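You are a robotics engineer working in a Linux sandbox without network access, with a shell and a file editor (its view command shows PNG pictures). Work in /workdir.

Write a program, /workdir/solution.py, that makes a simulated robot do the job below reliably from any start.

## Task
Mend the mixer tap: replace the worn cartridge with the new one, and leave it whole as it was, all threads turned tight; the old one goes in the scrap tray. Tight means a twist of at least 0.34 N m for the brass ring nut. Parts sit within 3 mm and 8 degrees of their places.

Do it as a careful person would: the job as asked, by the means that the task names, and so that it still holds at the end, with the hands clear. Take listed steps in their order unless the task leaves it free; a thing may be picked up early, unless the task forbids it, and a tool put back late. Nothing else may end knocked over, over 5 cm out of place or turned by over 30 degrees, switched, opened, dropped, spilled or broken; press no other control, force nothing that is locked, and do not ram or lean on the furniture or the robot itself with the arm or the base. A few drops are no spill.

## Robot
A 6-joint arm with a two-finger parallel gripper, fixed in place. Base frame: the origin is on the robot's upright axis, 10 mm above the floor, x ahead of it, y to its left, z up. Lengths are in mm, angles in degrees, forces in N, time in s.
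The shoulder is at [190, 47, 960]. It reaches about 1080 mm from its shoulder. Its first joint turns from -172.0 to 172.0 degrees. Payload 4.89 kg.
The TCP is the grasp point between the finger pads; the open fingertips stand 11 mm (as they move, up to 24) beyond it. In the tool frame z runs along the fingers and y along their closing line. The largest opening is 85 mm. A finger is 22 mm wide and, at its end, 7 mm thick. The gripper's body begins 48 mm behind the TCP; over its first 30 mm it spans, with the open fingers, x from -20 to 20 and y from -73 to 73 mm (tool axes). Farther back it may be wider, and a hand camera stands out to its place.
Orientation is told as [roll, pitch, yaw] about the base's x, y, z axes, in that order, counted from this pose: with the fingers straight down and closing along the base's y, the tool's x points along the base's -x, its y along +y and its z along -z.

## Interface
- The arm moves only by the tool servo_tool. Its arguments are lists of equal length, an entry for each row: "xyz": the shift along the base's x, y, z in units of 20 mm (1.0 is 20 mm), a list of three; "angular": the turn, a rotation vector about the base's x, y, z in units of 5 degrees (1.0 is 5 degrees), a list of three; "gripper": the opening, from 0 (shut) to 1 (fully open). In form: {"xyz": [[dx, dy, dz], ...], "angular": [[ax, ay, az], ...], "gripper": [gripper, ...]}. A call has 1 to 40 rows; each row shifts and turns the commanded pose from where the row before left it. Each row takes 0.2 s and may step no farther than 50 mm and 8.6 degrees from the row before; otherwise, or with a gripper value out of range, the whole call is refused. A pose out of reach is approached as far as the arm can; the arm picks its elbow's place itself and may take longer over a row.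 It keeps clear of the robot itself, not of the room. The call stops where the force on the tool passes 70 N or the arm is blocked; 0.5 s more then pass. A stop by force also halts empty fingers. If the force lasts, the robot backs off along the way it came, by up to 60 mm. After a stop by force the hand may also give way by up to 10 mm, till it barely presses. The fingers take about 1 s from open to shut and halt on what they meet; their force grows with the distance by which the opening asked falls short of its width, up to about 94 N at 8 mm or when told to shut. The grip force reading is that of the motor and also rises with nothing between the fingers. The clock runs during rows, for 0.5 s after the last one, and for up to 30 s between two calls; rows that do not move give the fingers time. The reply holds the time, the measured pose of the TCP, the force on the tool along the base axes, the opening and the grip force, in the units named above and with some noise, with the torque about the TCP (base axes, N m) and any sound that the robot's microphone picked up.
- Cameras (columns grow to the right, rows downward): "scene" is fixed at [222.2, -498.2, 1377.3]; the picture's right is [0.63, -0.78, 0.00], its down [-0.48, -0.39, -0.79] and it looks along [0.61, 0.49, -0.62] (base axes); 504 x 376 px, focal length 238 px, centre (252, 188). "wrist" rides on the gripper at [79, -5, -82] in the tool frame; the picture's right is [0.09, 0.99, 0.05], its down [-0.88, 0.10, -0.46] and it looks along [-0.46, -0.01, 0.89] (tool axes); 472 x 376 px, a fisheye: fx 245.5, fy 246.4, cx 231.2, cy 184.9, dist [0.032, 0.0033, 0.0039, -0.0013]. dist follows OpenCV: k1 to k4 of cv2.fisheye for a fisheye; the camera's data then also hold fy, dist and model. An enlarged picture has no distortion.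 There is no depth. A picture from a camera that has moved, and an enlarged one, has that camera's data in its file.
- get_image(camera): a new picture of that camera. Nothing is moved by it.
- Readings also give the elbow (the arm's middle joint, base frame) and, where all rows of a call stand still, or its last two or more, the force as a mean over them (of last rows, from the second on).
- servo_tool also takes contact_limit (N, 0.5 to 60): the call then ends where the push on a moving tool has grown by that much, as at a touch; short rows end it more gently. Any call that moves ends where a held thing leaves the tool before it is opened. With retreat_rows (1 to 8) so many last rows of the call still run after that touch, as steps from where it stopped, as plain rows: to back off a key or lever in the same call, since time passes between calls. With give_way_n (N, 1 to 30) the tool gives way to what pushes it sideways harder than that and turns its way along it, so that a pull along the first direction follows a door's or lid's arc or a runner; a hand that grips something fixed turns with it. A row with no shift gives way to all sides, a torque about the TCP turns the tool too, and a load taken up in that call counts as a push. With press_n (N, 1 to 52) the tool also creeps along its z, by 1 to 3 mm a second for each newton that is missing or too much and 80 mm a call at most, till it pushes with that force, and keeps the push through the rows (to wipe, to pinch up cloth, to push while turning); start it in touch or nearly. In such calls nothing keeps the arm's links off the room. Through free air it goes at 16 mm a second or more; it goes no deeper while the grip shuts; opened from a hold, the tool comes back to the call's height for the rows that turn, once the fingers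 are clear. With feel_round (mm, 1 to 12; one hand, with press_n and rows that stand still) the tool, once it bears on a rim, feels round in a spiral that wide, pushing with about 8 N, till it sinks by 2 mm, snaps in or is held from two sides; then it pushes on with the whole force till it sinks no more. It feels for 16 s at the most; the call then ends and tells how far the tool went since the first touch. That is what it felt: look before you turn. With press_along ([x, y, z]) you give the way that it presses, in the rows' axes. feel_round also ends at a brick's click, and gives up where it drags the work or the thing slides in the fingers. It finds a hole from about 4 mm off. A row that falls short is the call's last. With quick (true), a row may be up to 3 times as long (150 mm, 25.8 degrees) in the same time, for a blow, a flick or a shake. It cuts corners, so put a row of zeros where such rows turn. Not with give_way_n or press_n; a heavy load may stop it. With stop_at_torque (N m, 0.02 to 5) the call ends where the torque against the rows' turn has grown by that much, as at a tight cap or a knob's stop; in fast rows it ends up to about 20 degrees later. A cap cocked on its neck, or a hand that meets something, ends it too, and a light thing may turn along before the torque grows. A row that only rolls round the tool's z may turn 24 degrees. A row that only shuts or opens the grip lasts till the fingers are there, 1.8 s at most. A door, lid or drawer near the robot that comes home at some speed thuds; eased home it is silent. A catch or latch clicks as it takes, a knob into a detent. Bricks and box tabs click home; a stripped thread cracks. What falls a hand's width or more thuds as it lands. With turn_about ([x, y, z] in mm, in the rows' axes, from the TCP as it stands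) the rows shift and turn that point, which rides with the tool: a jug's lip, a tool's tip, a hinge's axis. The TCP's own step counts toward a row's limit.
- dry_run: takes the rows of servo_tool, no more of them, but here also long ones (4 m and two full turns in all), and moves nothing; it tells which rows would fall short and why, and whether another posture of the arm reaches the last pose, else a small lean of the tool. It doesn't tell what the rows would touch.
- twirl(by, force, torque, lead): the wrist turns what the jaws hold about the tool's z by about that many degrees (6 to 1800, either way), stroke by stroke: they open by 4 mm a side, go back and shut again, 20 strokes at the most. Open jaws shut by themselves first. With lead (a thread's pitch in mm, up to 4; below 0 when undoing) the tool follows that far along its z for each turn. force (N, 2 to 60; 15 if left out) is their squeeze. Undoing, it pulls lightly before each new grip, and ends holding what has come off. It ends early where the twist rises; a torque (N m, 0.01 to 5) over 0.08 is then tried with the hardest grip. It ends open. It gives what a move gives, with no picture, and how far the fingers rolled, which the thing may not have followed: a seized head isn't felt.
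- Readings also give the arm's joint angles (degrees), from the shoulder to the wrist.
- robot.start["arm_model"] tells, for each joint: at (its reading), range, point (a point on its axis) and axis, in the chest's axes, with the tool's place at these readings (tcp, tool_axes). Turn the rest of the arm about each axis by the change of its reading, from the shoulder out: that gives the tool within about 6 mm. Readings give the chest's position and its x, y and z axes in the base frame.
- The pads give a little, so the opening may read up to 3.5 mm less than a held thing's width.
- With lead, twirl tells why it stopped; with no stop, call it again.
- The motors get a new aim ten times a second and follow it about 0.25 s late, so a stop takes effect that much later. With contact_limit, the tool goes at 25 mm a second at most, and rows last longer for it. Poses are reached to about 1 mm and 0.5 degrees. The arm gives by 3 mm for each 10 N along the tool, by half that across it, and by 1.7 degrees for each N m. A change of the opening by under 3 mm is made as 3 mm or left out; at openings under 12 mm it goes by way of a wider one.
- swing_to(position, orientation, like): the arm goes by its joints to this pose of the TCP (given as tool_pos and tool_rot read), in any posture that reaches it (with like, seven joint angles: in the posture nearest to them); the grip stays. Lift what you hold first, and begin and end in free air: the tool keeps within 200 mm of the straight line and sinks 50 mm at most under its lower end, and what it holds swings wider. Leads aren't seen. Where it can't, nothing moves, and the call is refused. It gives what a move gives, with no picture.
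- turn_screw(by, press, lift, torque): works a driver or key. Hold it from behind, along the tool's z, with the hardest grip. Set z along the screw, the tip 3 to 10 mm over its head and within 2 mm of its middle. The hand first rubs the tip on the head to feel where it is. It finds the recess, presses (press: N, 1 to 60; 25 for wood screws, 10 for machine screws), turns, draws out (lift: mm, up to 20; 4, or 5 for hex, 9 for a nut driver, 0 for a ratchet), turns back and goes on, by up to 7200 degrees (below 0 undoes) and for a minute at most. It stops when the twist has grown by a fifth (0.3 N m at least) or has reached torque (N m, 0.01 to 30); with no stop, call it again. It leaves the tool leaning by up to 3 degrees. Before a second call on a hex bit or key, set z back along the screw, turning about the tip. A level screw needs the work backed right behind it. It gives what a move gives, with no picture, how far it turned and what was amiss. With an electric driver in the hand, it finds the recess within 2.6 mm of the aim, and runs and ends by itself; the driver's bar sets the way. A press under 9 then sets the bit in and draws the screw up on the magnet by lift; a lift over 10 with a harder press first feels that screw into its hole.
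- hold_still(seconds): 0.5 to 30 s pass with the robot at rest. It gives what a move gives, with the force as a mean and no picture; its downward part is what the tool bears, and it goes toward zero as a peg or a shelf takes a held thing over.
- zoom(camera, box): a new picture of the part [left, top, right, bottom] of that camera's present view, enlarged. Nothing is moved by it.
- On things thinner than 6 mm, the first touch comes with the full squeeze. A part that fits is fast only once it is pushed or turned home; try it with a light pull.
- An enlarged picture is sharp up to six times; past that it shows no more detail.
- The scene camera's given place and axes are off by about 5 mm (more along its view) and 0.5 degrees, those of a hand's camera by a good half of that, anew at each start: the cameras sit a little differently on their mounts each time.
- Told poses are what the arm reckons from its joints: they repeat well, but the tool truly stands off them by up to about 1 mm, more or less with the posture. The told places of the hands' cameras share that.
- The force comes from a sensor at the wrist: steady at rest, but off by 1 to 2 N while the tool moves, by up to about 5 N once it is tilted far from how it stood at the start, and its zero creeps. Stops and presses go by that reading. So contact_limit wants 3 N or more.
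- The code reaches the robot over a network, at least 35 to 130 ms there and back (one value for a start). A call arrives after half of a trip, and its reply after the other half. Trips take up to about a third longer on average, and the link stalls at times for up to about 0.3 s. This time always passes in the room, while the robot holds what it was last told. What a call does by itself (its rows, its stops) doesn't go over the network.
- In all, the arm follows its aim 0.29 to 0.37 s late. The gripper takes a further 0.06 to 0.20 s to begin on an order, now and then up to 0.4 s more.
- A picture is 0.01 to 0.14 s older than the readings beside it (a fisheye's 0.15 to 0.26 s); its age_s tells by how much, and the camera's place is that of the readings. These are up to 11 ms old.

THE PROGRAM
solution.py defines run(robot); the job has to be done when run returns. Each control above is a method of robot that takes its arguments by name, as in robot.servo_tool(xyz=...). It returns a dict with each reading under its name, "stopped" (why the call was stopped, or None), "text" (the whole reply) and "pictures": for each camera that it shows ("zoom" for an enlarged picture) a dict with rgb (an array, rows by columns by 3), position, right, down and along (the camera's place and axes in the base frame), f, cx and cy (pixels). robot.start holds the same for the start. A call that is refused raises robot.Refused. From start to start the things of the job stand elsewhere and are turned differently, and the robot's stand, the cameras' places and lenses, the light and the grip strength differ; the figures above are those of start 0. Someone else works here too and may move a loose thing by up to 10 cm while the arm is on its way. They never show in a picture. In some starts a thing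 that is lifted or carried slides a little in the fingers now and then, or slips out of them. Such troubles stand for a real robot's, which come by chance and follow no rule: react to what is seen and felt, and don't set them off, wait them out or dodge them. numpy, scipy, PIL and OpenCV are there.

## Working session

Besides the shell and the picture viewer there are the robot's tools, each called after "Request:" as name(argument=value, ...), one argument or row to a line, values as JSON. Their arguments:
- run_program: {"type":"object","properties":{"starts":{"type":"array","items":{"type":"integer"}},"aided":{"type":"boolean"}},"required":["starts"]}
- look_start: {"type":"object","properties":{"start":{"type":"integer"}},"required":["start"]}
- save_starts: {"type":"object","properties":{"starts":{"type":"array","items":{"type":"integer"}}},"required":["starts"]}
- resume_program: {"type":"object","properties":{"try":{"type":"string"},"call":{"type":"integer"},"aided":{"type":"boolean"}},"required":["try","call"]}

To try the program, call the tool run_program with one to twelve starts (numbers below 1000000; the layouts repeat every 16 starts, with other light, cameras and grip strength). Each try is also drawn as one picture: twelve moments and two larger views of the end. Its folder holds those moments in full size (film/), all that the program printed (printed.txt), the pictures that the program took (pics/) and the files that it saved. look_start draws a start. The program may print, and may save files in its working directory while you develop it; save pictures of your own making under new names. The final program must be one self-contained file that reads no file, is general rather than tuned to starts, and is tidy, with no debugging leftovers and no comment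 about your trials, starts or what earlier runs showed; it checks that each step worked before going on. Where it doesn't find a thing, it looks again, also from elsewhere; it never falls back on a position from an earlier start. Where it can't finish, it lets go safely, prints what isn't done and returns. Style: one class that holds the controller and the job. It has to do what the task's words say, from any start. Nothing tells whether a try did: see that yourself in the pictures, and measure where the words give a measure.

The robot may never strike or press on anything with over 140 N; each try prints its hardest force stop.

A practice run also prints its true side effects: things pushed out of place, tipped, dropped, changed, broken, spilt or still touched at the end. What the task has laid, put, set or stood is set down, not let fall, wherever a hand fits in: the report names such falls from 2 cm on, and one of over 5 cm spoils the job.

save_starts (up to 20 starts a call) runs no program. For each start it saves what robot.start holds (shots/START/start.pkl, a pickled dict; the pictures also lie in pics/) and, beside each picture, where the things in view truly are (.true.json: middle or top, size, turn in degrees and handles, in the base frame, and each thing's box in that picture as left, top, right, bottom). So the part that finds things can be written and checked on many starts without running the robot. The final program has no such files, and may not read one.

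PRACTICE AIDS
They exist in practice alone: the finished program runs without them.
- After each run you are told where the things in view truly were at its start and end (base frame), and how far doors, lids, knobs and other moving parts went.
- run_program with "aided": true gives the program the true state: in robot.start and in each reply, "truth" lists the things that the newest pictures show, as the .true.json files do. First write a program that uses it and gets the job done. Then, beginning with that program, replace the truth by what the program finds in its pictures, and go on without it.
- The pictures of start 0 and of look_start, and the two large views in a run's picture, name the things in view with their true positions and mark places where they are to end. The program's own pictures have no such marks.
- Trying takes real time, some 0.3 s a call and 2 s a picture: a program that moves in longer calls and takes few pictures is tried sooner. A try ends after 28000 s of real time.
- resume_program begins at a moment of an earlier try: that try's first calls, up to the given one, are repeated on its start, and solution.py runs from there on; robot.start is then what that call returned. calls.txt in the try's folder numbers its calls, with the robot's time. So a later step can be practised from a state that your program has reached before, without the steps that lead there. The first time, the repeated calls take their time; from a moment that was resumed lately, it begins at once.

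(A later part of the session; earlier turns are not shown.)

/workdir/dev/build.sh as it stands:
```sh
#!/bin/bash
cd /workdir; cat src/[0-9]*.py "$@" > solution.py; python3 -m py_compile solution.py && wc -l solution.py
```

```bash
cd /workdir && ls runs | tail -15 && wc -l src/*.py && wc -l runs/027_start67/log.txt
```

```text
026_start57
026_start60
026_start61
027_start62
027_start63
027_start64
027_start65
027_start66
027_start67
027_start68
027_start69
027_start70
027_start71
027_start72
027_start73
   99 src/10_geometry.py
  106 src/20_shapes.py
   77 src/22_parts.py
   80 src/25_arm.py
  218 src/30_views.py
   92 src/35_tap.py
  113 src/40_table.py
  113 src/45_room.py
  197 src/50_find.py
  295 src/60_control.py
  325 src/70_handling.py
  255 src/80_job.py
 1970 total
188 runs/027_start67/log.txt
```

```bash
cd /workdir && head -c 9000 runs/027_start67/log.txt
```

```text
   0  survey
   2    . [ 156.3 -541.2 1340.5] off [32.5  5.   0. ] F [-0.1 -0.1 -0.2] T [0.01, -0.03, -0.01] g 85.0 0.1 out of reach out of reach, approached as far as the arm can: row 8 (row 8: the arm would meet the robot's body; short by 16.0 mm and 7.0 degree
   6   = find_tap <[ 191.2 -734.3  832. ] t0 y-50>
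   7   . [ 216.9 -461.  1319.1] off [ 252.6 -124.4   47.1] F [ 0.  -0.4  0. ] T [0.08, -0.02, -0.01] g 85.0 0.1 out of reach out of reach, approached as far as the arm can: row 7 (row 7: the arm would meet the robot's body; short by 25.0 mm and 2.0 degree
   9   . [ 217.1 -461.  1319.1] off [ 252.8 -124.4   72.1] F [-0.5 -0.2  0.3] T [0.06, -0.08, 0.01] g 85.0 0.0 out of reach out of reach, approached as far as the arm can: row 1 (row 1: the arm would meet the robot's body; short by 33.0 mm and 3.0 degree
  11   . [ 217.1 -461.  1319. ] off [ 252.8 -124.4   97. ] F [-0.2 -0.3  0.1] T [0.05, -0.04, 0.0] g 85.0 0.1 out of reach out of reach, approached as far as the arm can: row 1 (row 1: the arm would meet the robot's body; short by 26.0 mm and 2.0 degree
  14   . [ 217.1 -461.  1319.1] off [ -49.3 -178.4   47.1] F [-0.5  0.2  0. ] T [-0.01, -0.08, 0.01] g 85.0 0.1 out of reach out of reach, approached as far as the arm can: row 1 (row 1: the arm would meet the robot's body; short by 29.0 mm and 4.0 degree
  16   . [ 217.1 -461.1 1319.1] off [ -49.3 -178.5   72.1] F [ 0.  -0.3  0.3] T [0.06, -0.02, 0.0] g 85.0 0.0 out of reach out of reach, approached as far as the arm can: row 1 (row 1: the arm would meet the robot's body; short by 30.0 mm and 4.0 degree
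  18   . [ 217.1 -461.  1319.1] off [ -49.3 -178.4   97.1] F [ 0.  -0.1  0.5] T [0.04, -0.02, 0.0] g 85.0 0.1 out of reach out of reach, approached as far as the arm can: row 1 (row 1: the arm would meet the robot's body; short by 32.0 mm and 4.0 degree
  24   . [  -1.4 -666.8 1271.6] off [33.4 -3.9 -0.4] F [ 0.  -0.3 -0.1] T [0.05, 0.0, 0.0] g 85.0 0.0 out of reach out of reach, approached as far as the arm can: row 13 (row 13: the arm would meet the robot's body; short by 4.0 mm and 0.0 degre
  44  tap <[ 194.8 -736.1  833. ] t0 y-50> [110.5 110.5 111.1] 0.70 mount [-1.9  0.   4.2 -0.1 -0.2 -0.1] ERR [-0.2 -0.1  1.1] tilt 0/0 yaw -0 tray <[ 406.8 -557.1  847. ] t0 y90>
  44  take_off lever
  44   find lever
  49     = search_tap <[ 195.2 -736.4  960.8] t0 y-51 s0.67>
  49    = inspect lever True <[ 195.1 -736.4  960.8] t0 y-51 s0.67> v19 ERR [0.4 0.  0.4] tilt 0/0 yaw -1
  49   pick_up lever f
  49    = choose_grasp [<[ 190.7 -734.7  987.1] t160 y159> 64.6]
  51    = recheck lever True <[ 195.5 -736.6  959.8] t0 y-51 s0.78> v21 ERR [ 0.9 -0.1 -0.5] tilt 0/0 yaw -1
  52    = touch_down 0.7
  55    . [ 191.5 -735.  1015.4] off [ 0.8 -0.3  0.3] F [-1.6 -0.2 -2. ] T [-0.02, -0.34, 0.0] g 48.8 50.2  heard: pop
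  57    = check_grip lever 1.4 <[ 195.3 -736.4  991.9] t0 y-50 s0.65> v22 ERR [ 0.5 -0.1  0.4] tilt 0/0 yaw -0
  57   set_down
  58    . [  33.3 -668.2  884.6] off [ 7.  -4.1  8.9] F [-0.9 -0.7 -1.3] T [0.08, -0.19, 0.06] g 48.8 22.2 out of reach out of reach, approached as far as the arm can: row 18 (row 18: the arm would meet the robot's body; short by 12.0 mm and 0.0 degr
  58    !! set_down out of reach
  58   !! take_off out of reach
  58  recover
  60   = check_grip lever 1.3 <[  37.5 -670.3  858. ] t0 y-59 s0.62> v23 ERR [ 1.   0.2 -0.7] tilt 0/0 yaw -0
  61   . [  33.4 -668.3  884.8] off [  7.5  -4.1 -20. ] F [-1.3 -0.3 -1. ] T [0.04, -0.23, 0.04] g 48.8 22.5 out of reach out of reach, approached as far as the arm can: row 2 (row 2: the arm would meet the robot's body; short by 11.0 mm and 0.0 degree
  62    . [  33.3 -668.7  859.8] off [-0.1 -0.4 26.8] F [-1.2 -0.7  0.2] T [0.05, -0.23, 0.05] g 48.8 22.1 stopped in row 12: the force on the tool changed by as much as was ask
  63    . [  33.3 -668.6  859.8] off [-0.1 -0.3 26.8] F [-0.8 -0.7  0. ] T [0.09, -0.2, 0.06] g 48.8 22.0 stopped in row 3: the force on the tool changed by as much as was aske
  63   = touch_down 26.8
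  65   . [  29.9 -666.5  870.3] off [  9.7  -5.1 -31.9] F [-1.5 -0.6 -1.7] T [0.06, -0.29, 0.05] g 60.8 0.0 out of reach out of reach, approached as far as the arm can: row 1 (row 1: the arm would meet the robot's body; short by 11.0 mm and 0.0 degree
  66  take_off lever
  66   find lever
  68     . [  30.3 -666.7  871.3] off [ -7.    3.8 -56.9] F [-1.   0.2 -0.8] T [-0.02, -0.19, 0.0] g 84.6 0.1 out of reach out of reach, approached as far as the arm can: row 1 (row 1: the arm would meet the robot's body; short by 15.0 mm and 0.0 degree
  68     !! inspect out of reach
  68    = inspect lever raised <[  37.5 -670.6  833. ] t1 y-59 s0.62> v24 ERR [  0.9  -0.1 -25.7] tilt 1/0 yaw -0
  68    !! find out of reach
  68   !! take_off out of reach
  68  recover
  71   . [  30.3 -666.7  871.2] off [ 13.   -7.3 -42.4] F [-0.9  0.  -1.4] T [-0.02, -0.19, 0.01] g 84.6 0.1 out of reach out of reach, approached as far as the arm can: row 1 (row 1: the arm would meet the robot's body; short by 22.0 mm and 0.0 degree
  72  take_off lever
  72   find lever
  74     . [  30.3 -666.7  871.2] off [ -7.    3.8 -57. ] F [-1.  -0.2 -0.8] T [0.03, -0.19, 0.02] g 84.6 0.1 out of reach out of reach, approached as far as the arm can: row 1 (row 1: the arm would meet the robot's body; short by 16.0 mm and 0.0 degree
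  74     !! inspect out of reach
  74    = inspect lever raised <[  37.5 -670.6  833. ] t1 y-59 s0.62> v24 ERR [  0.9  -0.1 -25.7] tilt 1/0 yaw -0
  74    !! find out of reach
  74   !! take_off out of reach
  74  recover
  77   . [  30.3 -666.7  871.2] off [ 13.   -7.3 -42.4] F [-0.8 -0.4 -1.2] T [0.04, -0.17, 0.02] g 84.6 0.2 out of reach out of reach, approached as far as the arm can: row 1 (row 1: the arm would meet the robot's body; short by 22.0 mm and 0.0 degree
  78  take_off lever
  78   find lever
  80     . [  30.3 -666.7  871.2] off [ -7.    3.8 -57. ] F [-1.2 -0.2 -1.1] T [0.01, -0.23, 0.02] g 84.6 0.1 out of reach out of reach, approached as far as the arm can: row 1 (row 1: the arm would meet the robot's body; short by 16.0 mm and 0.0 degree
  80     !! inspect out of reach
  80    = inspect lever raised <[  37.5 -670.6  833. ] t1 y-59 s0.62> v24 ERR [  0.9  -0.1 -25.7] tilt 1/0 yaw -0
  80    !! find out of reach
  80   !! take_off out of reach
  80  recover
  83   . [  30.3 -666.7  871.2] off [ 13.   -7.3 -42.4] F [-0.9 -0.4 -0.6] T [0.05, -0.16, 0.03] g 84.6 0.0 out of reach out of reach, approached as far as the arm can: row 1 (row 1: the arm would meet the robot's body; short by 22.0 mm and 0.0 degree
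  84  take_off lever
  84   find lever
  86     . [  30.3 -666.7  871.2] off [ -7.    3.8 -57. ] F [-1.4  0.2 -1. ] T [-0.03, -0.25, 0.02] g 84.6 0.1 out of reach out of reach, approached as far as the arm can: row 1 (row 1: the arm would meet the robot's body; short by 16.0 mm and 0.0 degree
  86     !! inspect out of reach
  86    = inspect lever raised <[  37.5 -670.6  833. ] t1 y-59 s0.62> v24 ERR [  0.9  -0.1 -25.7] tilt 1/0 yaw -0
  86    !! find out of reach
  86   !! take_off out of reach
  86  recover
  89   . [  30.3 -666.7  871.2] off [ 13.   -7.3 -42.4] F [-1.1 -0.1 -0.6] T [0.01, -0.2, 0.02] g 84.6 0.1 out of reach out of reach, approached as far as the arm can: row 1 (row 1: the arm would meet the robot's body; short by 22.0 mm and 0.0 degree
  90  take_off lever
  90   find lever
  92     . [  30.3 -666.7  871.2] off [ -7.    3.8 -57. ] F [-1.   0.2 -1.1] T [-0.04, -0.2, -0.01] g 84.6 0.0 out of reach out of reach, approached as far as the arm can: row 1 (row 1: the arm would meet the robot's body; short by 16.0 mm and 0.0 degree
  92     !! inspect out of reach
  92    = inspect lever raised <[  37.5 -670.6  833. ] t1 y-59 s0.62> v24 ERR [  0.9  -0.1 -25.7] tilt 1/0 yaw -0
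  92    !! find out of reach
  92   !! take_off out of reach
  92  recover
  95   . [  30.3 -666.7  871.2] off [ 13.   -7.3 -42.4] F [-1.1  0.1 -0.7] T [-0.02, -0.2, 0.01] g 84.6 0.1 out of reach out of reach, approached as far as the arm can: row 1 (row 1: the arm would meet the robot's body; short by 22.0 mm and 0.0 degree
  96  take_off lever
  96   find lever
  98     . [  30.3 -666.7  871.2] off [ -7.    3.8 -57. ] F [-1.5  0.1 -0.8] T [-0.01, -0.26, 0.03] g 84.6 0.0 out of reach out of reach, approached as far as the arm can: row 1 (row 1: the arm would meet the robot's body; short by 16.0 mm and 0.0 degree
  98     !! inspect out of reach
  98    = inspect lever raised <[  37.5 -670.6  833. ] t1 y-59 s0.62> v24 ERR [  0.9  -0.1 -25.7] tilt 1/0 yaw -0
  98    !! find out of reach
  98   !! take_off out of reach
  98  recover
 101   . [  30.3 -666.7  871.2] off [ 13.   -7.3 -42.4] F [-1.4  0.1 -1. ] T [-0.02, -0.25, 0.02] g 84.6 0.0 out of reach out of reach, approached as far as the arm can: row 1 (row 1: the arm would meet the robot's body; short by 22.0 mm and 0.0 degree
 102  take_off lever
 102   find lever
 104     . [  30.3 -666.7  871.2] off [ -7.    3.8 -57. ] F [-1.3 -0.5 -0.6] T [0.07, 
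```

```bash
cd /workdir && cat src/10_geometry.py src/25_arm.py src/60_control.py
```

```text
import itertools
from contextlib import suppress
from functools import lru_cache
from types import SimpleNamespace as Record

import cv2
import numpy as np
from scipy import ndimage
from scipy.spatial import ConvexHull
from scipy.spatial.transform import Rotation

UP = np.array([0.0, 0.0, 1.0])
FINGERS_DOWN = np.diag([-1.0, 1.0, -1.0])


# ---------------------------------------------------------------- geometry

def unit(v):
    v = np.asarray(v, float)
    return v / (np.linalg.norm(v, axis=-1, keepdims=True) + 1e-12)


def length(v):
    return float(np.linalg.norm(v))


def cross(a, b):
    return np.array([a[1] * b[2] - a[2] * b[1], a[2] * b[0] - a[0] * b[2], a[0] * b[1] - a[1] * b[0]])


def wrap(angle, period=360.0):
    return (angle + period / 2) % period - period / 2


def heading(v):
    return float(np.degrees(np.arctan2(v[1], v[0])))


def towards(angle):
    return np.array([np.cos(np.radians(angle)), np.sin(np.radians(angle)), 0.0])


def between(a, b):
    return float(np.degrees(np.arccos(np.clip(unit(a) @ unit(b), -1, 1))))


def at_height(p, z):
    return np.array([p[0], p[1], z], float)


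def turn(vector):
    """Rotation matrix of a rotation vector in degrees."""
    return cv2.Rodrigues(np.radians(np.asarray(vector, float)))[0]


def euler(yaw, pitch=0.0, roll=0.0):
    return turn([0, 0, yaw]) @ turn([0, pitch, 0]) @ turn([roll, 0, 0])


def frame(p=(0, 0, 0), R=np.eye(3), scale=(1, 1, 1)):
    return Record(p=np.array(p, float), R=R, scale=np.array(scale, float))


def to_world(f, points):
    return (points * f.scale) @ f.R.T + f.p


def to_local(f, points):
    return ((points - f.p) @ f.R) / f.scale


def changed(record, **fields):
    return Record(**{**vars(record), **fields})



def shifted(f, by):
    return changed(f, p=f.p + by)


def carried(f, before, after):
    """Where a frame gets to when it rides on another one."""
    R = after.R @ before.R.T
    return changed(f, p=after.p + R @ (f.p - before.p), R=R @ f.R)


def turn_between(a, b):
    return Rotation.from_matrix(b.R @ a.R.T).as_rotvec(degrees=True)


def apart(a, b):
    """Distance on the level."""
    return length((a - b)[:2])


def lattice(*spans):
    """All sums of whole steps: each span is a step (a vector) and how many to take either way."""
    counts = np.array(list(itertools.product(*(range(-n, n + 1) for _, n in spans))))
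    return counts @ np.array([step for step, _ in spans], float)


# --------------------------------------------------------------------- arm

def measure_arm(start):
    model = start["arm_model"]
    point, axis = np.array(model["point"], float), np.array(model["axis"], float)
    return Record(root=point[0] + start["chest position"], upper=length(cross(point[3] - point[1], axis[1])),
                  fore=length(cross(point[4] - point[3], axis[1])), aside=(point[5] - point[0]) @ axis[1],
                  wrist=abs((point[6] - point[5]) @ axis[5]), hand=(model["tcp"] - point[5]) @ axis[6],
                  roll_limit=model["range"][6][1] - 7)


def posture(arm, p, pointing):
    """Where the joints lie, elbow up, with the TCP at p and the fingers along pointing."""
    head = p - arm.hand * pointing
    out = head - arm.root
    swing = heading(out) - np.degrees(np.arcsin(min(1, arm.aside / length(out[:2]))))
    side = towards(swing + 90)
    zero = unit(cross(pointing, side))
    neck = head - arm.wrist * zero
    wrist = neck - arm.aside * side
    span = length(wrist - arm.root)
    along = (span ** 2 + arm.upper ** 2 - arm.fore ** 2) / (2 * span)
    chord = (wrist - arm.root) / span
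    elbow = arm.root + along * chord + np.sqrt(max(0, arm.upper ** 2 - along ** 2)) * cross(chord, side)
    return Record(head=head, neck=neck, wrist=wrist, elbow=elbow, zero=zero, side=side, span=span, swing=swing)


def roll_of(arm, pose, joints=None):
    """The last joint's angle at a pose."""
    zero = (joints or posture(arm, pose.p, pose.R[:, 2])).zero
    return float(np.degrees(np.arctan2(zero @ pose.R[:, 1], -zero @ pose.R[:, 0])))


def pose_from(arm, p, pointing, roll):
    x = -turn(pointing * roll) @ posture(arm, p, pointing).zero
    return frame(p, np.stack([x, cross(pointing, x), pointing], 1))


def reachable(arm, pose, spare=0):
    joints = posture(arm, pose.p, pose.R[:, 2])
    return (260 < joints.span < arm.upper + arm.fore - 7 - spare and abs(wrap(joints.swing)) < 165
            and abs(joints.side @ pose.R[:, 2]) < 0.9 and abs(roll_of(arm, pose, joints)) < arm.roll_limit - spare)


def within_reach(arm, pose):
    """The pose, with the fingers leant outward as far as it takes to reach it."""
    if posture(arm, pose.p, pose.R[:, 2]).span < arm.upper + arm.fore - 7:
        return pose
    hinge = towards(heading(pose.p - arm.root) - 90)
    leant = (changed(pose, R=turn(hinge * angle) @ pose.R) for angle in range(1, 60, 2))
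    return next((other for other in leant if reachable(arm, other)), pose)


def blend(arm, a, b, t):
    """A pose between two others, on a way round the robot that keeps the last joint within its ends."""
    ends = [(length((f.p - arm.root)[:2]), heading(f.p - arm.root), f.p[2], roll_of(arm, f)) for f in (a, b)]
    radius, bearing, z, roll = np.array([1 - t, t]) @ ends
    pointing = unit(a.R[:, 2] + t * (b.R[:, 2] - a.R[:, 2]))
    return pose_from(arm, at_height(arm.root + radius * towards(bearing), z), pointing, roll)


def steps_to(arm, a, b, pace):
    """Poses that lead from a to b, at most a pace (mm) and 8 degrees apart."""
    count = max(1, int(np.ceil(max(length(b.p - a.p) / pace, length(turn_between(a, b)) / 8))))
    while True:
        poses = [blend(arm, a, b, k / count) for k in range(1, count)] + [b]
        if count > 200 or all(length(q.p - p.p) < 1.1 * pace and length(turn_between(p, q)) < 8.3
                              for p, q in zip([a] + poses, poses)):
            return poses
        count += 1 + count // 4


def tool_pose(p, yaw, pitch=0.0, roll=0.0):
    return frame(p, euler(yaw, pitch, roll) @ FINGERS_DOWN)


def drawn_back(pose, by):
    return shifted(pose, -by * pose.R[:, 2])


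# ------------------------------------------------------------------ the job

class Upset(Exception):
    """A move didn't go as planned; its step can be tried again."""


class Failure(Exception):
    """The job can't be finished."""


class TapMender:
    """Takes the tap apart, changes its cartridge and puts it together again."""

    WIDE = 85.0
    SQUEEZE = 4.5
    ATTEMPTS = 16
    THREAD = 1.5
    TIGHT = 0.7
    FIRM = 58

    def __init__(self, robot):
        self.robot = robot
        self.reading = robot.start
        self.arm = measure_arm(robot.start)
        self.aim = self.pose()
        self.opening = self.WIDE
        self.lens = make_view(robot.start["pictures"]["wrist"], self.aim, self.WIDE)
        self.eye = to_local(self.aim, self.lens.eye)
        self.mount = np.zeros(6)
        self.tare = np.zeros(3)
        self.heard = ""
        self.shunned = []
        self.tap = self.tray = self.chart = self.held = self.grip = None
        self.parts = make_parts()
        self.lever, self.dome, self.nut, self.worn, self.new = self.parts

    # Moving

    def pose(self):
        return tool_pose(self.reading["tool_pos"], *self.reading["tool_rot"][::-1])

    def force(self):
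        return np.array(self.reading.get("mean force") or self.reading["ft_force"]) - self.tare

    def hand(self, opening=None):
        return whole_hand(2 * round(min(opening or self.opening, self.WIDE) / 2), tuple(self.eye.round()))

    def note(self, reply):
        """Takes in a reply; gives why its call fell short, if it did."""
        self.reading = reply
        self.heard += "".join(row for row in reply["text"].splitlines() if "heard" in row)
        stop = reply["stopped"] or ("out of reach" if "out of reach" in reply["text"] else None)
        if stop:
            self.aim = self.pose()
        return stop

    def drive(self, poses, still=2, **options):
        """Sends poses as rows, with some still rows after them. Gives whether a stop that was asked for came."""
        poses = [self.aim, *poses]
        poses += poses[-1:] * still
        for first in range(0, len(poses) - 1, 40):
            rows = list(zip(poses[first:], poses[first + 1:first + 41]))
            reply = self.robot.servo_tool(xyz=[((b.p - a.p) / 20).tolist() for a, b in rows],
                                          angular=[(turn_between(a, b) / 5).tolist() for a, b in rows],
                                          gripper=[float(self.opening / self.WIDE)] * len(rows), **options)
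            self.aim = frame(rows[-1][1].p, rows[-1][1].R)
            stop = self.note(reply)
            if stop and "asked" in stop:
                return True
            if stop and "left the tool" in stop and not self.held:
                return self.move(poses[-1], pace=5, **options)
            if stop:
                raise Upset(stop)
        return False

    def move(self, *goals, pace=25, **options):
        poses = [self.aim]
        for goal in goals:
            poses += steps_to(self.arm, poses[-1], goal, pace)
        return self.drive(poses[1:], **options)

    def trim(self, slack=0.4):
        """In free air, takes up what the tool stands off its aim."""
        for _ in range(3):
            goal, now = self.aim, self.pose()
            if length(goal.p - now.p) < slack and length(turn_between(now, goal)) < 0.6:
                return
            if length(self.force()) > 10:
                raise Upset("the hand leans on something")
            self.aim = now
            self.move(goal)

    def set_fingers(self, opening):
        wider, self.opening = opening > self.opening, float(np.clip(opening, 0, self.WIDE))
        self.drive([], still=3)
        if wider:
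            self.aim = self.pose()

    def gripping(self):
        """Whether something keeps the fingers from the opening that was asked."""
        return self.reading["grip_width"] > self.opening + 1

    def room(self, without=(), floor=0.0, column=True):
        """The free space over the table. Some parts, all under a floor, or the tap's column may be left out."""
        heights = self.chart.heights.copy()
        outside = beyond_tray(self.tray, self.chart.grid)
        heights[outside < 0] = np.where(outside > -12, TRAY_RIM, TRAY_FLOOR)[outside < 0]
        points = np.vstack([to_world(self.tap, BODY_POINTS)] + [points_of(p) for p in self.placed(*without)])
        if not column:
            local = to_local(self.tap, points)
            points = points[(np.hypot(local[:, 0], local[:, 1]) > 31) | (local[:, 2] < 50)]
        paint(self.chart, heights, points)
        heights[heights < floor + 3] = 0
        return free_space(self.chart, heights)

    def placed(self, *without):
        return [part for part in self.parts if part.place and not any(part is p for p in (*without, self.held))]

    def load(self, opening=None):
        """Points on the hand and on what it holds."""
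        points = self.hand(opening).points
        return np.vstack([points, to_world(self.grip, self.held.points[::3])]) if self.held else points

    def travel(self, goal):
        if length(goal.p - self.aim.p) < 6 and length(turn_between(self.aim, goal)) < 4:
            self.move(goal)
        else:
            self.move(*route(self.room(), self.arm, self.aim, goal, self.load()), pace=20)
        self.trim(1.2)

    def touch_down(self, goal, limit=5):
        """Creeps to a pose, or to a touch on the way. Gives how far it stayed short."""
        for _ in range(2):
            if not self.move(goal, pace=2.5, contact_limit=limit) or length(goal.p - self.pose().p) < 10:
                break
        return length(goal.p - self.pose().p)

    def push(self, force, lowest):
        """Goes down, giving way sideways, until it pushes with a force, gets to a height or hears a snap."""
        for _ in range(45):
            felt, gap = self.force(), self.pose().p[2] - lowest
            if felt[2] > force or gap < 0.2 or "snap" in self.heard:
                return
            aside = np.clip(felt[:2] / 12, -1, 1) * (length(felt[:2]) > 2)
            self.drive([shifted(self.aim, at_height(aside, -np.clip(min((force - felt[2]) / 3.3, gap + 1), 1, 3.5)))])

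    def ease(self):
        """Takes the load off the arm."""
        self.move(self.pose(), pace=5)

    # Looking

    def view_of(self, picture):
        return remounted(make_view(picture, self.pose(), round(self.reading["grip_width"])), self.mount)

    def glance(self):
        return self.view_of(self.robot.get_image(camera="wrist")["pictures"]["wrist"])

    def look(self, points, radius):
        """An enlarged wrist picture of all that lies within a radius of some points."""
        now = self.pose()
        lens = changed(self.lens, eye=to_world(now, self.eye), axes=self.lens.axes @ self.lens.hand.R @ now.R.T)
        ball = radius * unit(lattice(*((axis, 1) for axis in np.eye(3))))
        pixels = project(lens, (ball[:, None] + points).reshape(-1, 3))
        size = np.array(lens.rgb.shape[1::-1])
        half = np.clip(np.ptp(pixels, axis=0).max() / 2, 40, size.min() / 2)
        middle = np.clip((pixels.min(0) + pixels.max(0)) / 2, half, size - half)
        box = [int(v) for v in (*(middle - half), *(middle + half))]
        return self.view_of(self.robot.zoom(camera="wrist", box=box)["pictures"]["zoom"])

    def bearing(self, point):
        return heading(point - self.arm.root)

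    def go_over(self, point, rise, turned_by=0.0, part=None):
        """Brings the hand to the handiest pose over a point from which the camera sees it, if there is one."""
        room, open_room = self.room(), self.room([part])
        options = sorted(itertools.product((0, 30, 60, 100, 150, 210, 280), range(-150, 151, 30)),
                         key=lambda option: option[0] + 0.9 * abs(wrap(option[1] - turned_by)))
        poses = [within_reach(self.arm, tool_pose(point + (rise + extra) * UP, self.bearing(point) + yaw))
                 for extra, yaw in options]
        poses = [p for p in poses if reachable(self.arm, p) and clearance(room, self.arm, p, self.load()) >= 16]
        if poses:
            self.travel(next((p for p in poses if in_sight(open_room, to_world(p, self.eye), point)), poses[0]))
        return bool(poses)

    def screens(self, part):
        """The known things that may hide a part."""
        return [(BODY, self.tap)] + [(other.shape, other.place) for other in self.placed(part)]

    # Getting to know the workplace

    def find_tap(self):
        """Looks from high up, first where the scene camera shows a red tray, then all round."""
        table, height, taps = self.aim.p[2] - 350, self.aim.p[2] + 120, []
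        scene = make_view(self.robot.start["pictures"]["scene"])
        trays = trays_in([scene], level_grid(at_height(self.arm.root, table), 1200, 8))

        def lookout(angle):
            return at_height(self.arm.root + 550 * towards(angle), height)

        self.try_for(changed(self.aim, p=lookout(self.bearing(self.aim.p))))
        for bearing in [self.bearing(tray.p) - 10 for tray in trays[:2]] + [-20, 20, -60, 60, -100]:
            views = []
            for aside in (-14, 14):
                self.try_for(tool_pose(lookout(bearing + aside), bearing, -15))
                views.append(self.glance())
            ahead = self.arm.root + 750 * towards(bearing)
            for square in dark_squares(views, ahead, 420, table + np.arange(-120, 141, 20), 3):
                taps.append(tap_at(views, square))
                if taps[-1].score > 0.43:
                    return taps[-1]
        best = max(taps, key=lambda tap: tap.score)
        if best.score < 0.35:
            raise Failure("the tap wasn't found")
        return best

    def try_for(self, pose):
        """Goes as near to a pose as the arm can, ducking a little if the robot's own frame is in the way."""
        for duck in (0, 25, 50):
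            poses = steps_to(self.arm, self.aim, shifted(pose, -duck * UP), 30)
            try:
                return self.move(*(within_reach(self.arm, p) for p in poses), pace=35)
            except Upset as upset:
                if "out of reach" not in str(upset):
                    raise
            self.drive([])
            if apart(self.aim.p, pose.p) < 50:
                return False

    def survey(self):
        """Measures the tap and the camera's mount, maps the table, and finds the tray and the new cartridge."""
        tap, wide, close = self.find_tap(), [], []
        bearing = self.bearing(tap.p)
        for angle in (bearing - 26, bearing + 26):
            self.try_for(tool_pose(at_height(self.arm.root + 350 * towards(angle), tap.p[2] + 440), angle))
            wide.append(self.glance())
        for aside in (210, -210, 0, 400, -400):
            self.try_for(tool_pose(tap.p + euler(bearing) @ (-110, aside, 440), bearing, -10))
            wide.append(self.glance())
            if len(close) < 3:
                close.append(self.look(tap.p + 60 * UP, 135))
            if len(close) == 3 and self.spot_tray(wide, tap.p):
                break
        else:
            raise Failure("the scrap tray wasn't found")
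        self.tap = fit_tap(close, tap, ROUGH_TAP, (10, 6, 4, 2, 2))
        self.take_stock(wide)
        self.go_over(self.tray.p, 300)
        wide.append(self.glance())
        for turned_by, rise in ((0, 130), (-90, 55), (0, 55), (90, 55)):
            self.go_over(to_world(self.tap, 148 * UP), rise, turned_by, self.lever)
            wide.append(self.glance())
            close.append(self.look(self.tap.p + 70 * UP, 100))
        self.tap, self.mount = calibrate(close, self.tap)
        if self.tap.score < 0.45:
            raise Failure("the tap couldn't be measured")
        wide = [remounted(changed(view, cache={}), self.mount) for view in wide]
        self.spot_tray(wide, self.tap.p)
        self.take_stock(wide)

    def spot_tray(self, views, near):
        """Notes the tray if the views show it round a point of the table."""
        trays = [tray for tray in trays_in(views, level_grid(near + 14 * UP, 550, 3)) if tray.doubt < 0.65]
        self.tray = trays[0] if trays else self.tray
        return bool(trays)

    def take_stock(self, views):
        """Maps the table and notes where the things of the job are; only the other things stay on the map."""
        self.chart = chart_table(views, self.tap)
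        grid, heights = self.chart.grid, self.chart.heights
        for part in (self.lever, self.dome, self.nut, self.worn):
            part.place = self.seat_of(part)
        local = to_local(self.tap, grid)
        away = np.minimum(beyond_plate(self.tap, grid) - 20, beyond_tray(self.tray, grid) - 28)
        heights[(away < 0) | ((abs(local[..., 0] + 60) < 62) & (abs(local[..., 1]) < 24))] = 0
        self.spot_new(views)
        remnants = (away < 45) & ~ndimage.binary_dilation(ndimage.binary_opening(heights > 40, disc(2)), disc(3))
        heights[remnants] = np.minimum(heights[remnants], 40)

    def spot_new(self, views):
        """Notes roughly where the new cartridge is, if the views show it, and takes it off the map."""
        spot = blue_spot(views, self.chart)
        if spot is not None:
            self.new.place = frame(spot, np.eye(3), self.tap.scale)
            away = np.linalg.norm(self.chart.grid - spot, axis=2)
            self.chart.heights[(away < 36) | ((away < 70) & (self.chart.heights < 45))] = 0
        return spot

    def seat_of(self, part, spin=0):
        return frame(to_world(self.tap, part.seat * UP), self.tap.R @ euler(spin), self.tap.scale)

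    def on_tap(self, part):
        return apart(middle_of(part), self.tap.p) < 16 and part.place.p[2] > self.tap.p[2] + 45
```

```bash
cd /workdir && cat dev/trace.py dev/lib.py dev/edit.py; grep -l "robot's body" runs/*/log.txt | wc -l; grep -c "robot's body" runs/02[4-7]*/log.txt | grep -v ":0"
```

```text
# ---- dev tracing (appended by dev/build.sh dev/trace.py)
import pickle, time, traceback, zlib
np.set_printoptions(suppress=True, linewidth=220, precision=1)
NAMES = {'lever': 'tap lever', 'dome': 'chrome dome', 'ring nut': 'brass ring nut'}
def brief(x):
    if isinstance(x, Record):
        if hasattr(x, 'name'): return x.name
        if hasattr(x, 'p'): return f"<{x.p} t{tilt_of(x):.0f} y{heading(x.R[:, 0]):.0f}" + (f" s{x.share:.2f}>" if hasattr(x, 'share') else '>')
        return f"v{getattr(x, 'n', '')}"
    if isinstance(x, (list, tuple)): return '[' + ' '.join(brief(a) for a in x) + ']'
    if callable(x): return 'f'
    return f'{x:.1f}' if isinstance(x, float) else str(x)
class Traced(TapMender):
    def __init__(s, robot):
        s.f = open('log.txt', 'w'); s.depth = 0; s.truth = {}; s.views = []; s.events = []; s.calls = 0; s.t0 = time.time(); s.fresh = set()
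        class Spy:
            start, Refused = robot.start, robot.Refused
            def __getattr__(_, name):
                def call(**kw):
                    s.calls += 1; rep = getattr(robot, name)(**kw)
                    if 'pictures' in rep and rep['pictures']:
                        s.fresh = {t['name'] for t in rep.get('truth') or []}
                        for t in rep.get('truth') or []: s.truth[t['name']] = t
                    return rep
                return call
        super().__init__(Spy())
    def log(s, *a): print(f"{s.calls:4d} {' '*s.depth}", *a, file=s.f, flush=True)
    def view_of(s, picture):
        v = super().view_of(picture); v.n = len(s.views)
        s.views.append(dict({k: x for k, x in vars(v).items() if k not in ('tone', 'cache', 'rgb')}, jpg=cv2.imencode('.jpg', v.rgb, [1, 96, cv2.IMWRITE_JPEG_SAMPLING_FACTOR, cv2.IMWRITE_JPEG_SAMPLING_FACTOR_444])[1], call=s.calls, truth={k: s.truth[k] for k in s.fresh}))
        return v
    def note(s, rep):
        aim = s.aim; stop = super().note(rep); F = s.force()
        extra = [l[:130] for l in rep['text'].split('\n') if 'heard' in l or 'out of reach' in l]
        if stop or extra or length(F) > 3.5: s.log('.', np.array(rep['tool_pos']), 'off', rep['tool_pos'] - aim.p, 'F', F, 'T', rep['torque'], 'g', rep['grip_width'], rep['grip_force'], (stop or '')[:70], *extra)
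        return stop
    def err(s, part):
        n = NAMES.get(part.name, part.name); t = s.truth.get(n)
        if not t or not part.place: return f"truth {t and t['centre']} {t and t['tilt']}"
        c = to_world(part.place, (part.points.min(0) + part.points.max(0))/2)
        return f"{'ERR' if n in s.fresh else 'old'} {c - t['centre']} tilt {tilt_of(part.place):.0f}/{t['tilt']} yaw {wrap(heading(part.place.R[:, 0]) - t['yaw'] - 90, 360/len(part.spins)):.0f}"
    def dump(s):
        pickle.dump(dict(views=s.views, events=s.events, tap=s.tap, tray=s.tray, chart=s.chart and changed(s.chart, grid=None), mount=s.mount, truth=s.truth, start={k: v for k, v in s.robot.start.items() if k != 'pictures'}), open('trace.pkl', 'wb'))
def spy(name, quiet=False):
    def method(s, *a, **kw):
        if not quiet: s.log(name, *[brief(x) for x in a], *[f'{k}={brief(v)}' for k, v in kw.items()])
        s.depth += 1; n0 = len(s.views); part = s.held if name == 'check_grip' else a[0] if name in ('recheck', 'inspect') else None; before = part and part.place
        if name == 'check_grip': before = carried(s.grip, frame(), s.pose())
        r = 'raised'
        try: r = getattr(TapMender, name)(s, *a, **kw)
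        except (Upset, Failure) as e: s.log('!!', name, str(e)[:90]); raise
        finally:
            s.depth -= 1
            if part:
                s.log('=', name, part.name, brief(r), brief(part.place), f'v{n0}', s.err(part))
                s.events.append(dict(kind=name, part=part.name, before=before, place=part.place, result=r, views=list(range(n0, len(s.views))), others={p.name: p.place for p in s.placed(part)}))
        if not part and r is not None: s.log('=', name, brief(r))
        if name == 'survey':
            s.log('tap', brief(s.tap), s.tap.scale*100, f'{s.tap.score:.2f}', 'mount', s.mount, s.err(s.dome), 'tray', brief(s.tray))
        return r
    setattr(Traced, name, method)
for n in 'drag_out survey find pick_up set_down offer unscrew screw_on press_on recover take_off scrap put_on find_slots guesses'.split(): spy(n)
for n in 'find_tap recheck inspect check_grip choose_grasp stroke proud touch_down search_round search_tap'.split(): spy(n, True)
def run(robot):
    job = Traced(robot)
    import io, contextlib; out = io.StringIO()
    try:
        with contextlib.redirect_stdout(out): job.mend()
        rows = out.getvalue().splitlines(); job.log('\n'.join(['PRINTED'] + rows)); print(len(rows) - 1, 'retries;', rows[-1][:70])
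    except Exception: job.log(traceback.format_exc()); print(traceback.format_exc()[-900:])
    job.dump(); print('calls', job.calls, 'pics', len(job.views), 'real', int(time.time() - job.t0))
import pickle, glob, sys, time
sys.path.insert(0,'/workdir/dev'); from mont import mont
open('/tmp/all.py','w').write(''.join(open(f).read() for f in sorted(glob.glob('/workdir/src/[0-9]*.py')))); exec(compile(open('/tmp/all.py').read(),'/tmp/all.py','exec'))
def survey(path):
    d=pickle.load(open(path,'rb')); V={}
    for e in d['log']:
        v=make_view(e['pic']) if e['tag']=='scene' else make_view(e['pic'],tool_pose(e['pos'],*e['rot'][::-1]),round(e['g']))
        V.setdefault(e['tag'],[]).append(v)
    t=d['truth']; z0=t['new cartridge']['foot_top_z'][0]; L=t['tap lever']; s=L['size'][1]/106
    return V,t,frame(at_height(t['chrome dome']['centre'],z0),euler(L['yaw']+90),(s,s,(L['foot_top_z'][1]-z0)/148)),d['start']
SURVEYS=sorted(glob.glob('/workdir/runs/01[67]_*/data.pkl'))
def draw(view,items=(),k=1,mask=False):
    im=cv2.resize(view.rgb[...,::-1],None,fx=k,fy=k,interpolation=cv2.INTER_CUBIC)
    if mask:
        m=cv2.resize(usable(view),None,fx=k,fy=k); im[m==0,0]=np.minimum(im[m==0,0].astype(int)+90,255)
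    for it in items:
        e=outline(view,it[0],it[1],it[2] if len(it)>2 else ())
        if not len(e): continue
        p,n=trace(view,e,it[1]); t=n[:,::-1]*[1,-1]
        for a,b in zip(p,t): cv2.line(im,tuple((((a-b*1.0)+.5)*k*16-8).astype(int)),tuple((((a+b*1.0)+.5)*k*16-8).astype(int)),(0,255,0),1,cv2.LINE_AA,4)
    return im
def calibrated(path):
    import os
    V,t,T,s=survey(path); c=path.replace('data.pkl','cal.pkl')
    if not os.path.exists(c): pickle.dump(calibrate(V['midz']+V['nearz'],T),open(c,'wb'))
    T,e=pickle.load(open(c,'rb'))
    return {k:[v if k=='scene' else remounted(changed(v,cache={}),e) for v in vs] for k,vs in V.items()},t,T,s
def draw_chart(ch,t=None,H=None):
    H=ch.heights if H is None else H
    im=cv2.applyColorMap(np.clip(H*0.75,0,255).astype(np.uint8),cv2.COLORMAP_TURBO); im[H==0]=200; im[~ch.top&(H==0)]=90
    im=cv2.resize(im,None,fx=2,fy=2,interpolation=cv2.INTER_NEAREST)
    for n,x in (t or {}).items():
        c=np.array(x.get('centre') or x['top']); q=c+box_corners((-x['size'][0]/2,x['size'][0]/2),(-x['size'][1]/2,x['size'][1]/2),(0,))@euler(x['yaw']).T
        q=((q[[0,1,3,2]]-ch.grid[0,0])[:,1::-1]/CELL*2+1).astype(np.int32); cv2.polylines(im,[q],True,(0,0,0))
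        if len(x['size'])>2 and n not in('tap lever','chrome dome'):
            m=np.zeros(im.shape[:2],np.uint8); cv2.fillPoly(m,[q],1); m=m[::2,::2]>0
            cv2.putText(im,f"{x['size'][2]:.0f}/{H[m].max() if m.any() else -1:.0f}",tuple(int(a) for a in q.max(0)),0,0.38,(0,0,0))
    return im
np.set_printoptions(suppress=True,linewidth=220,precision=1)
def trace_of(run):
    d=Record(**pickle.load(open(glob.glob(f'/workdir/runs/{run}/trace.pkl')[0],'rb')))
    def V(i):
        v=Record(**d.views[i]); v.rgb=cv2.imdecode(v.jpg,1); v.tone=np.log(v.rgb.astype(np.float32)+30)*100; v.cache={}; return v
    d.V=V
    if d.chart: d.chart.grid=level_grid(d.tap.p,550,CELL)
    return d
def brief(x): return f"<{x.p} t{tilt_of(x):.0f} y{heading(x.R[:, 0]):.0f} s{getattr(x,'share',0):.2f} q{getattr(x,'score',0):.2f}>"
def mender(run, event):
    """A TapMender in the state after an event of a trace (no robot)."""
    d=trace_of(run); e=d.events[event]; v=d.V(e['views'][-1]); m=TapMender.__new__(TapMender)
    st=dict(d.start); v0=d.V(0); st['pictures']={'wrist':dict(rgb=v0.rgb,position=v0.eye,right=v0.axes[0],down=v0.axes[1],along=v0.axes[2],f=v0.focal[0],fy=v0.focal[1],cx=v0.centre[0]+.5,cy=v0.centre[1]+.5,dist=v0.dist,model='fisheye')}
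    m.__init__(Record(start=st)); m.eye=to_local(v0.hand,v0.eye); m.lens=v0
    m.tap,m.tray,m.chart,m.mount,m.aim,m.opening=d.tap,d.tray,d.chart,d.mount,v.hand,v.opening-3
    for p in m.parts:
        p.place=e['place'] if p.name==e['part'] else e['others'].get(p.name)
        if p.name==e['part'] and e['kind']=='check_grip': m.held=p; m.grip=carried(p.place,v.hand,frame())
    return m,d
import glob
def sub(old,new,count=1):
    hits=[f for f in sorted(glob.glob('/workdir/src/*.py'))+['/workdir/dev/trace.py'] if old in open(f).read()]
    assert len(hits)==1,(len(hits),old[:60]); s=open(hits[0]).read(); assert count==0 or s.count(old)==count,(s.count(old),old[:60])
    open(hits[0],'w').write(s.replace(old,new))
def redef(name,new):
    import re
    for f in sorted(glob.glob('/workdir/src/*.py')):
        s=open(f).read(); m=re.search(r'^( *)def '+name+r'\(',s,re.M)
        if m:
            ind=len(m.group(1)); e=re.search(r'\n\n+(?= {0,%d}\S)'%ind,s[m.start():]); end=m.start()+e.start() if e else len(s.rstrip('\n'))
            if new: s=s[:m.start()]+new.strip('\n')+s[end:]
            else: s=s[:m.start()].rstrip('\n')+s[end:]
            open(f,'w').write(s); return
    raise KeyError(name)
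9
runs/024_start35/log.txt:7
runs/025_start35/log.txt:6
runs/026_start35/log.txt:6
runs/027_start67/log.txt:43
```

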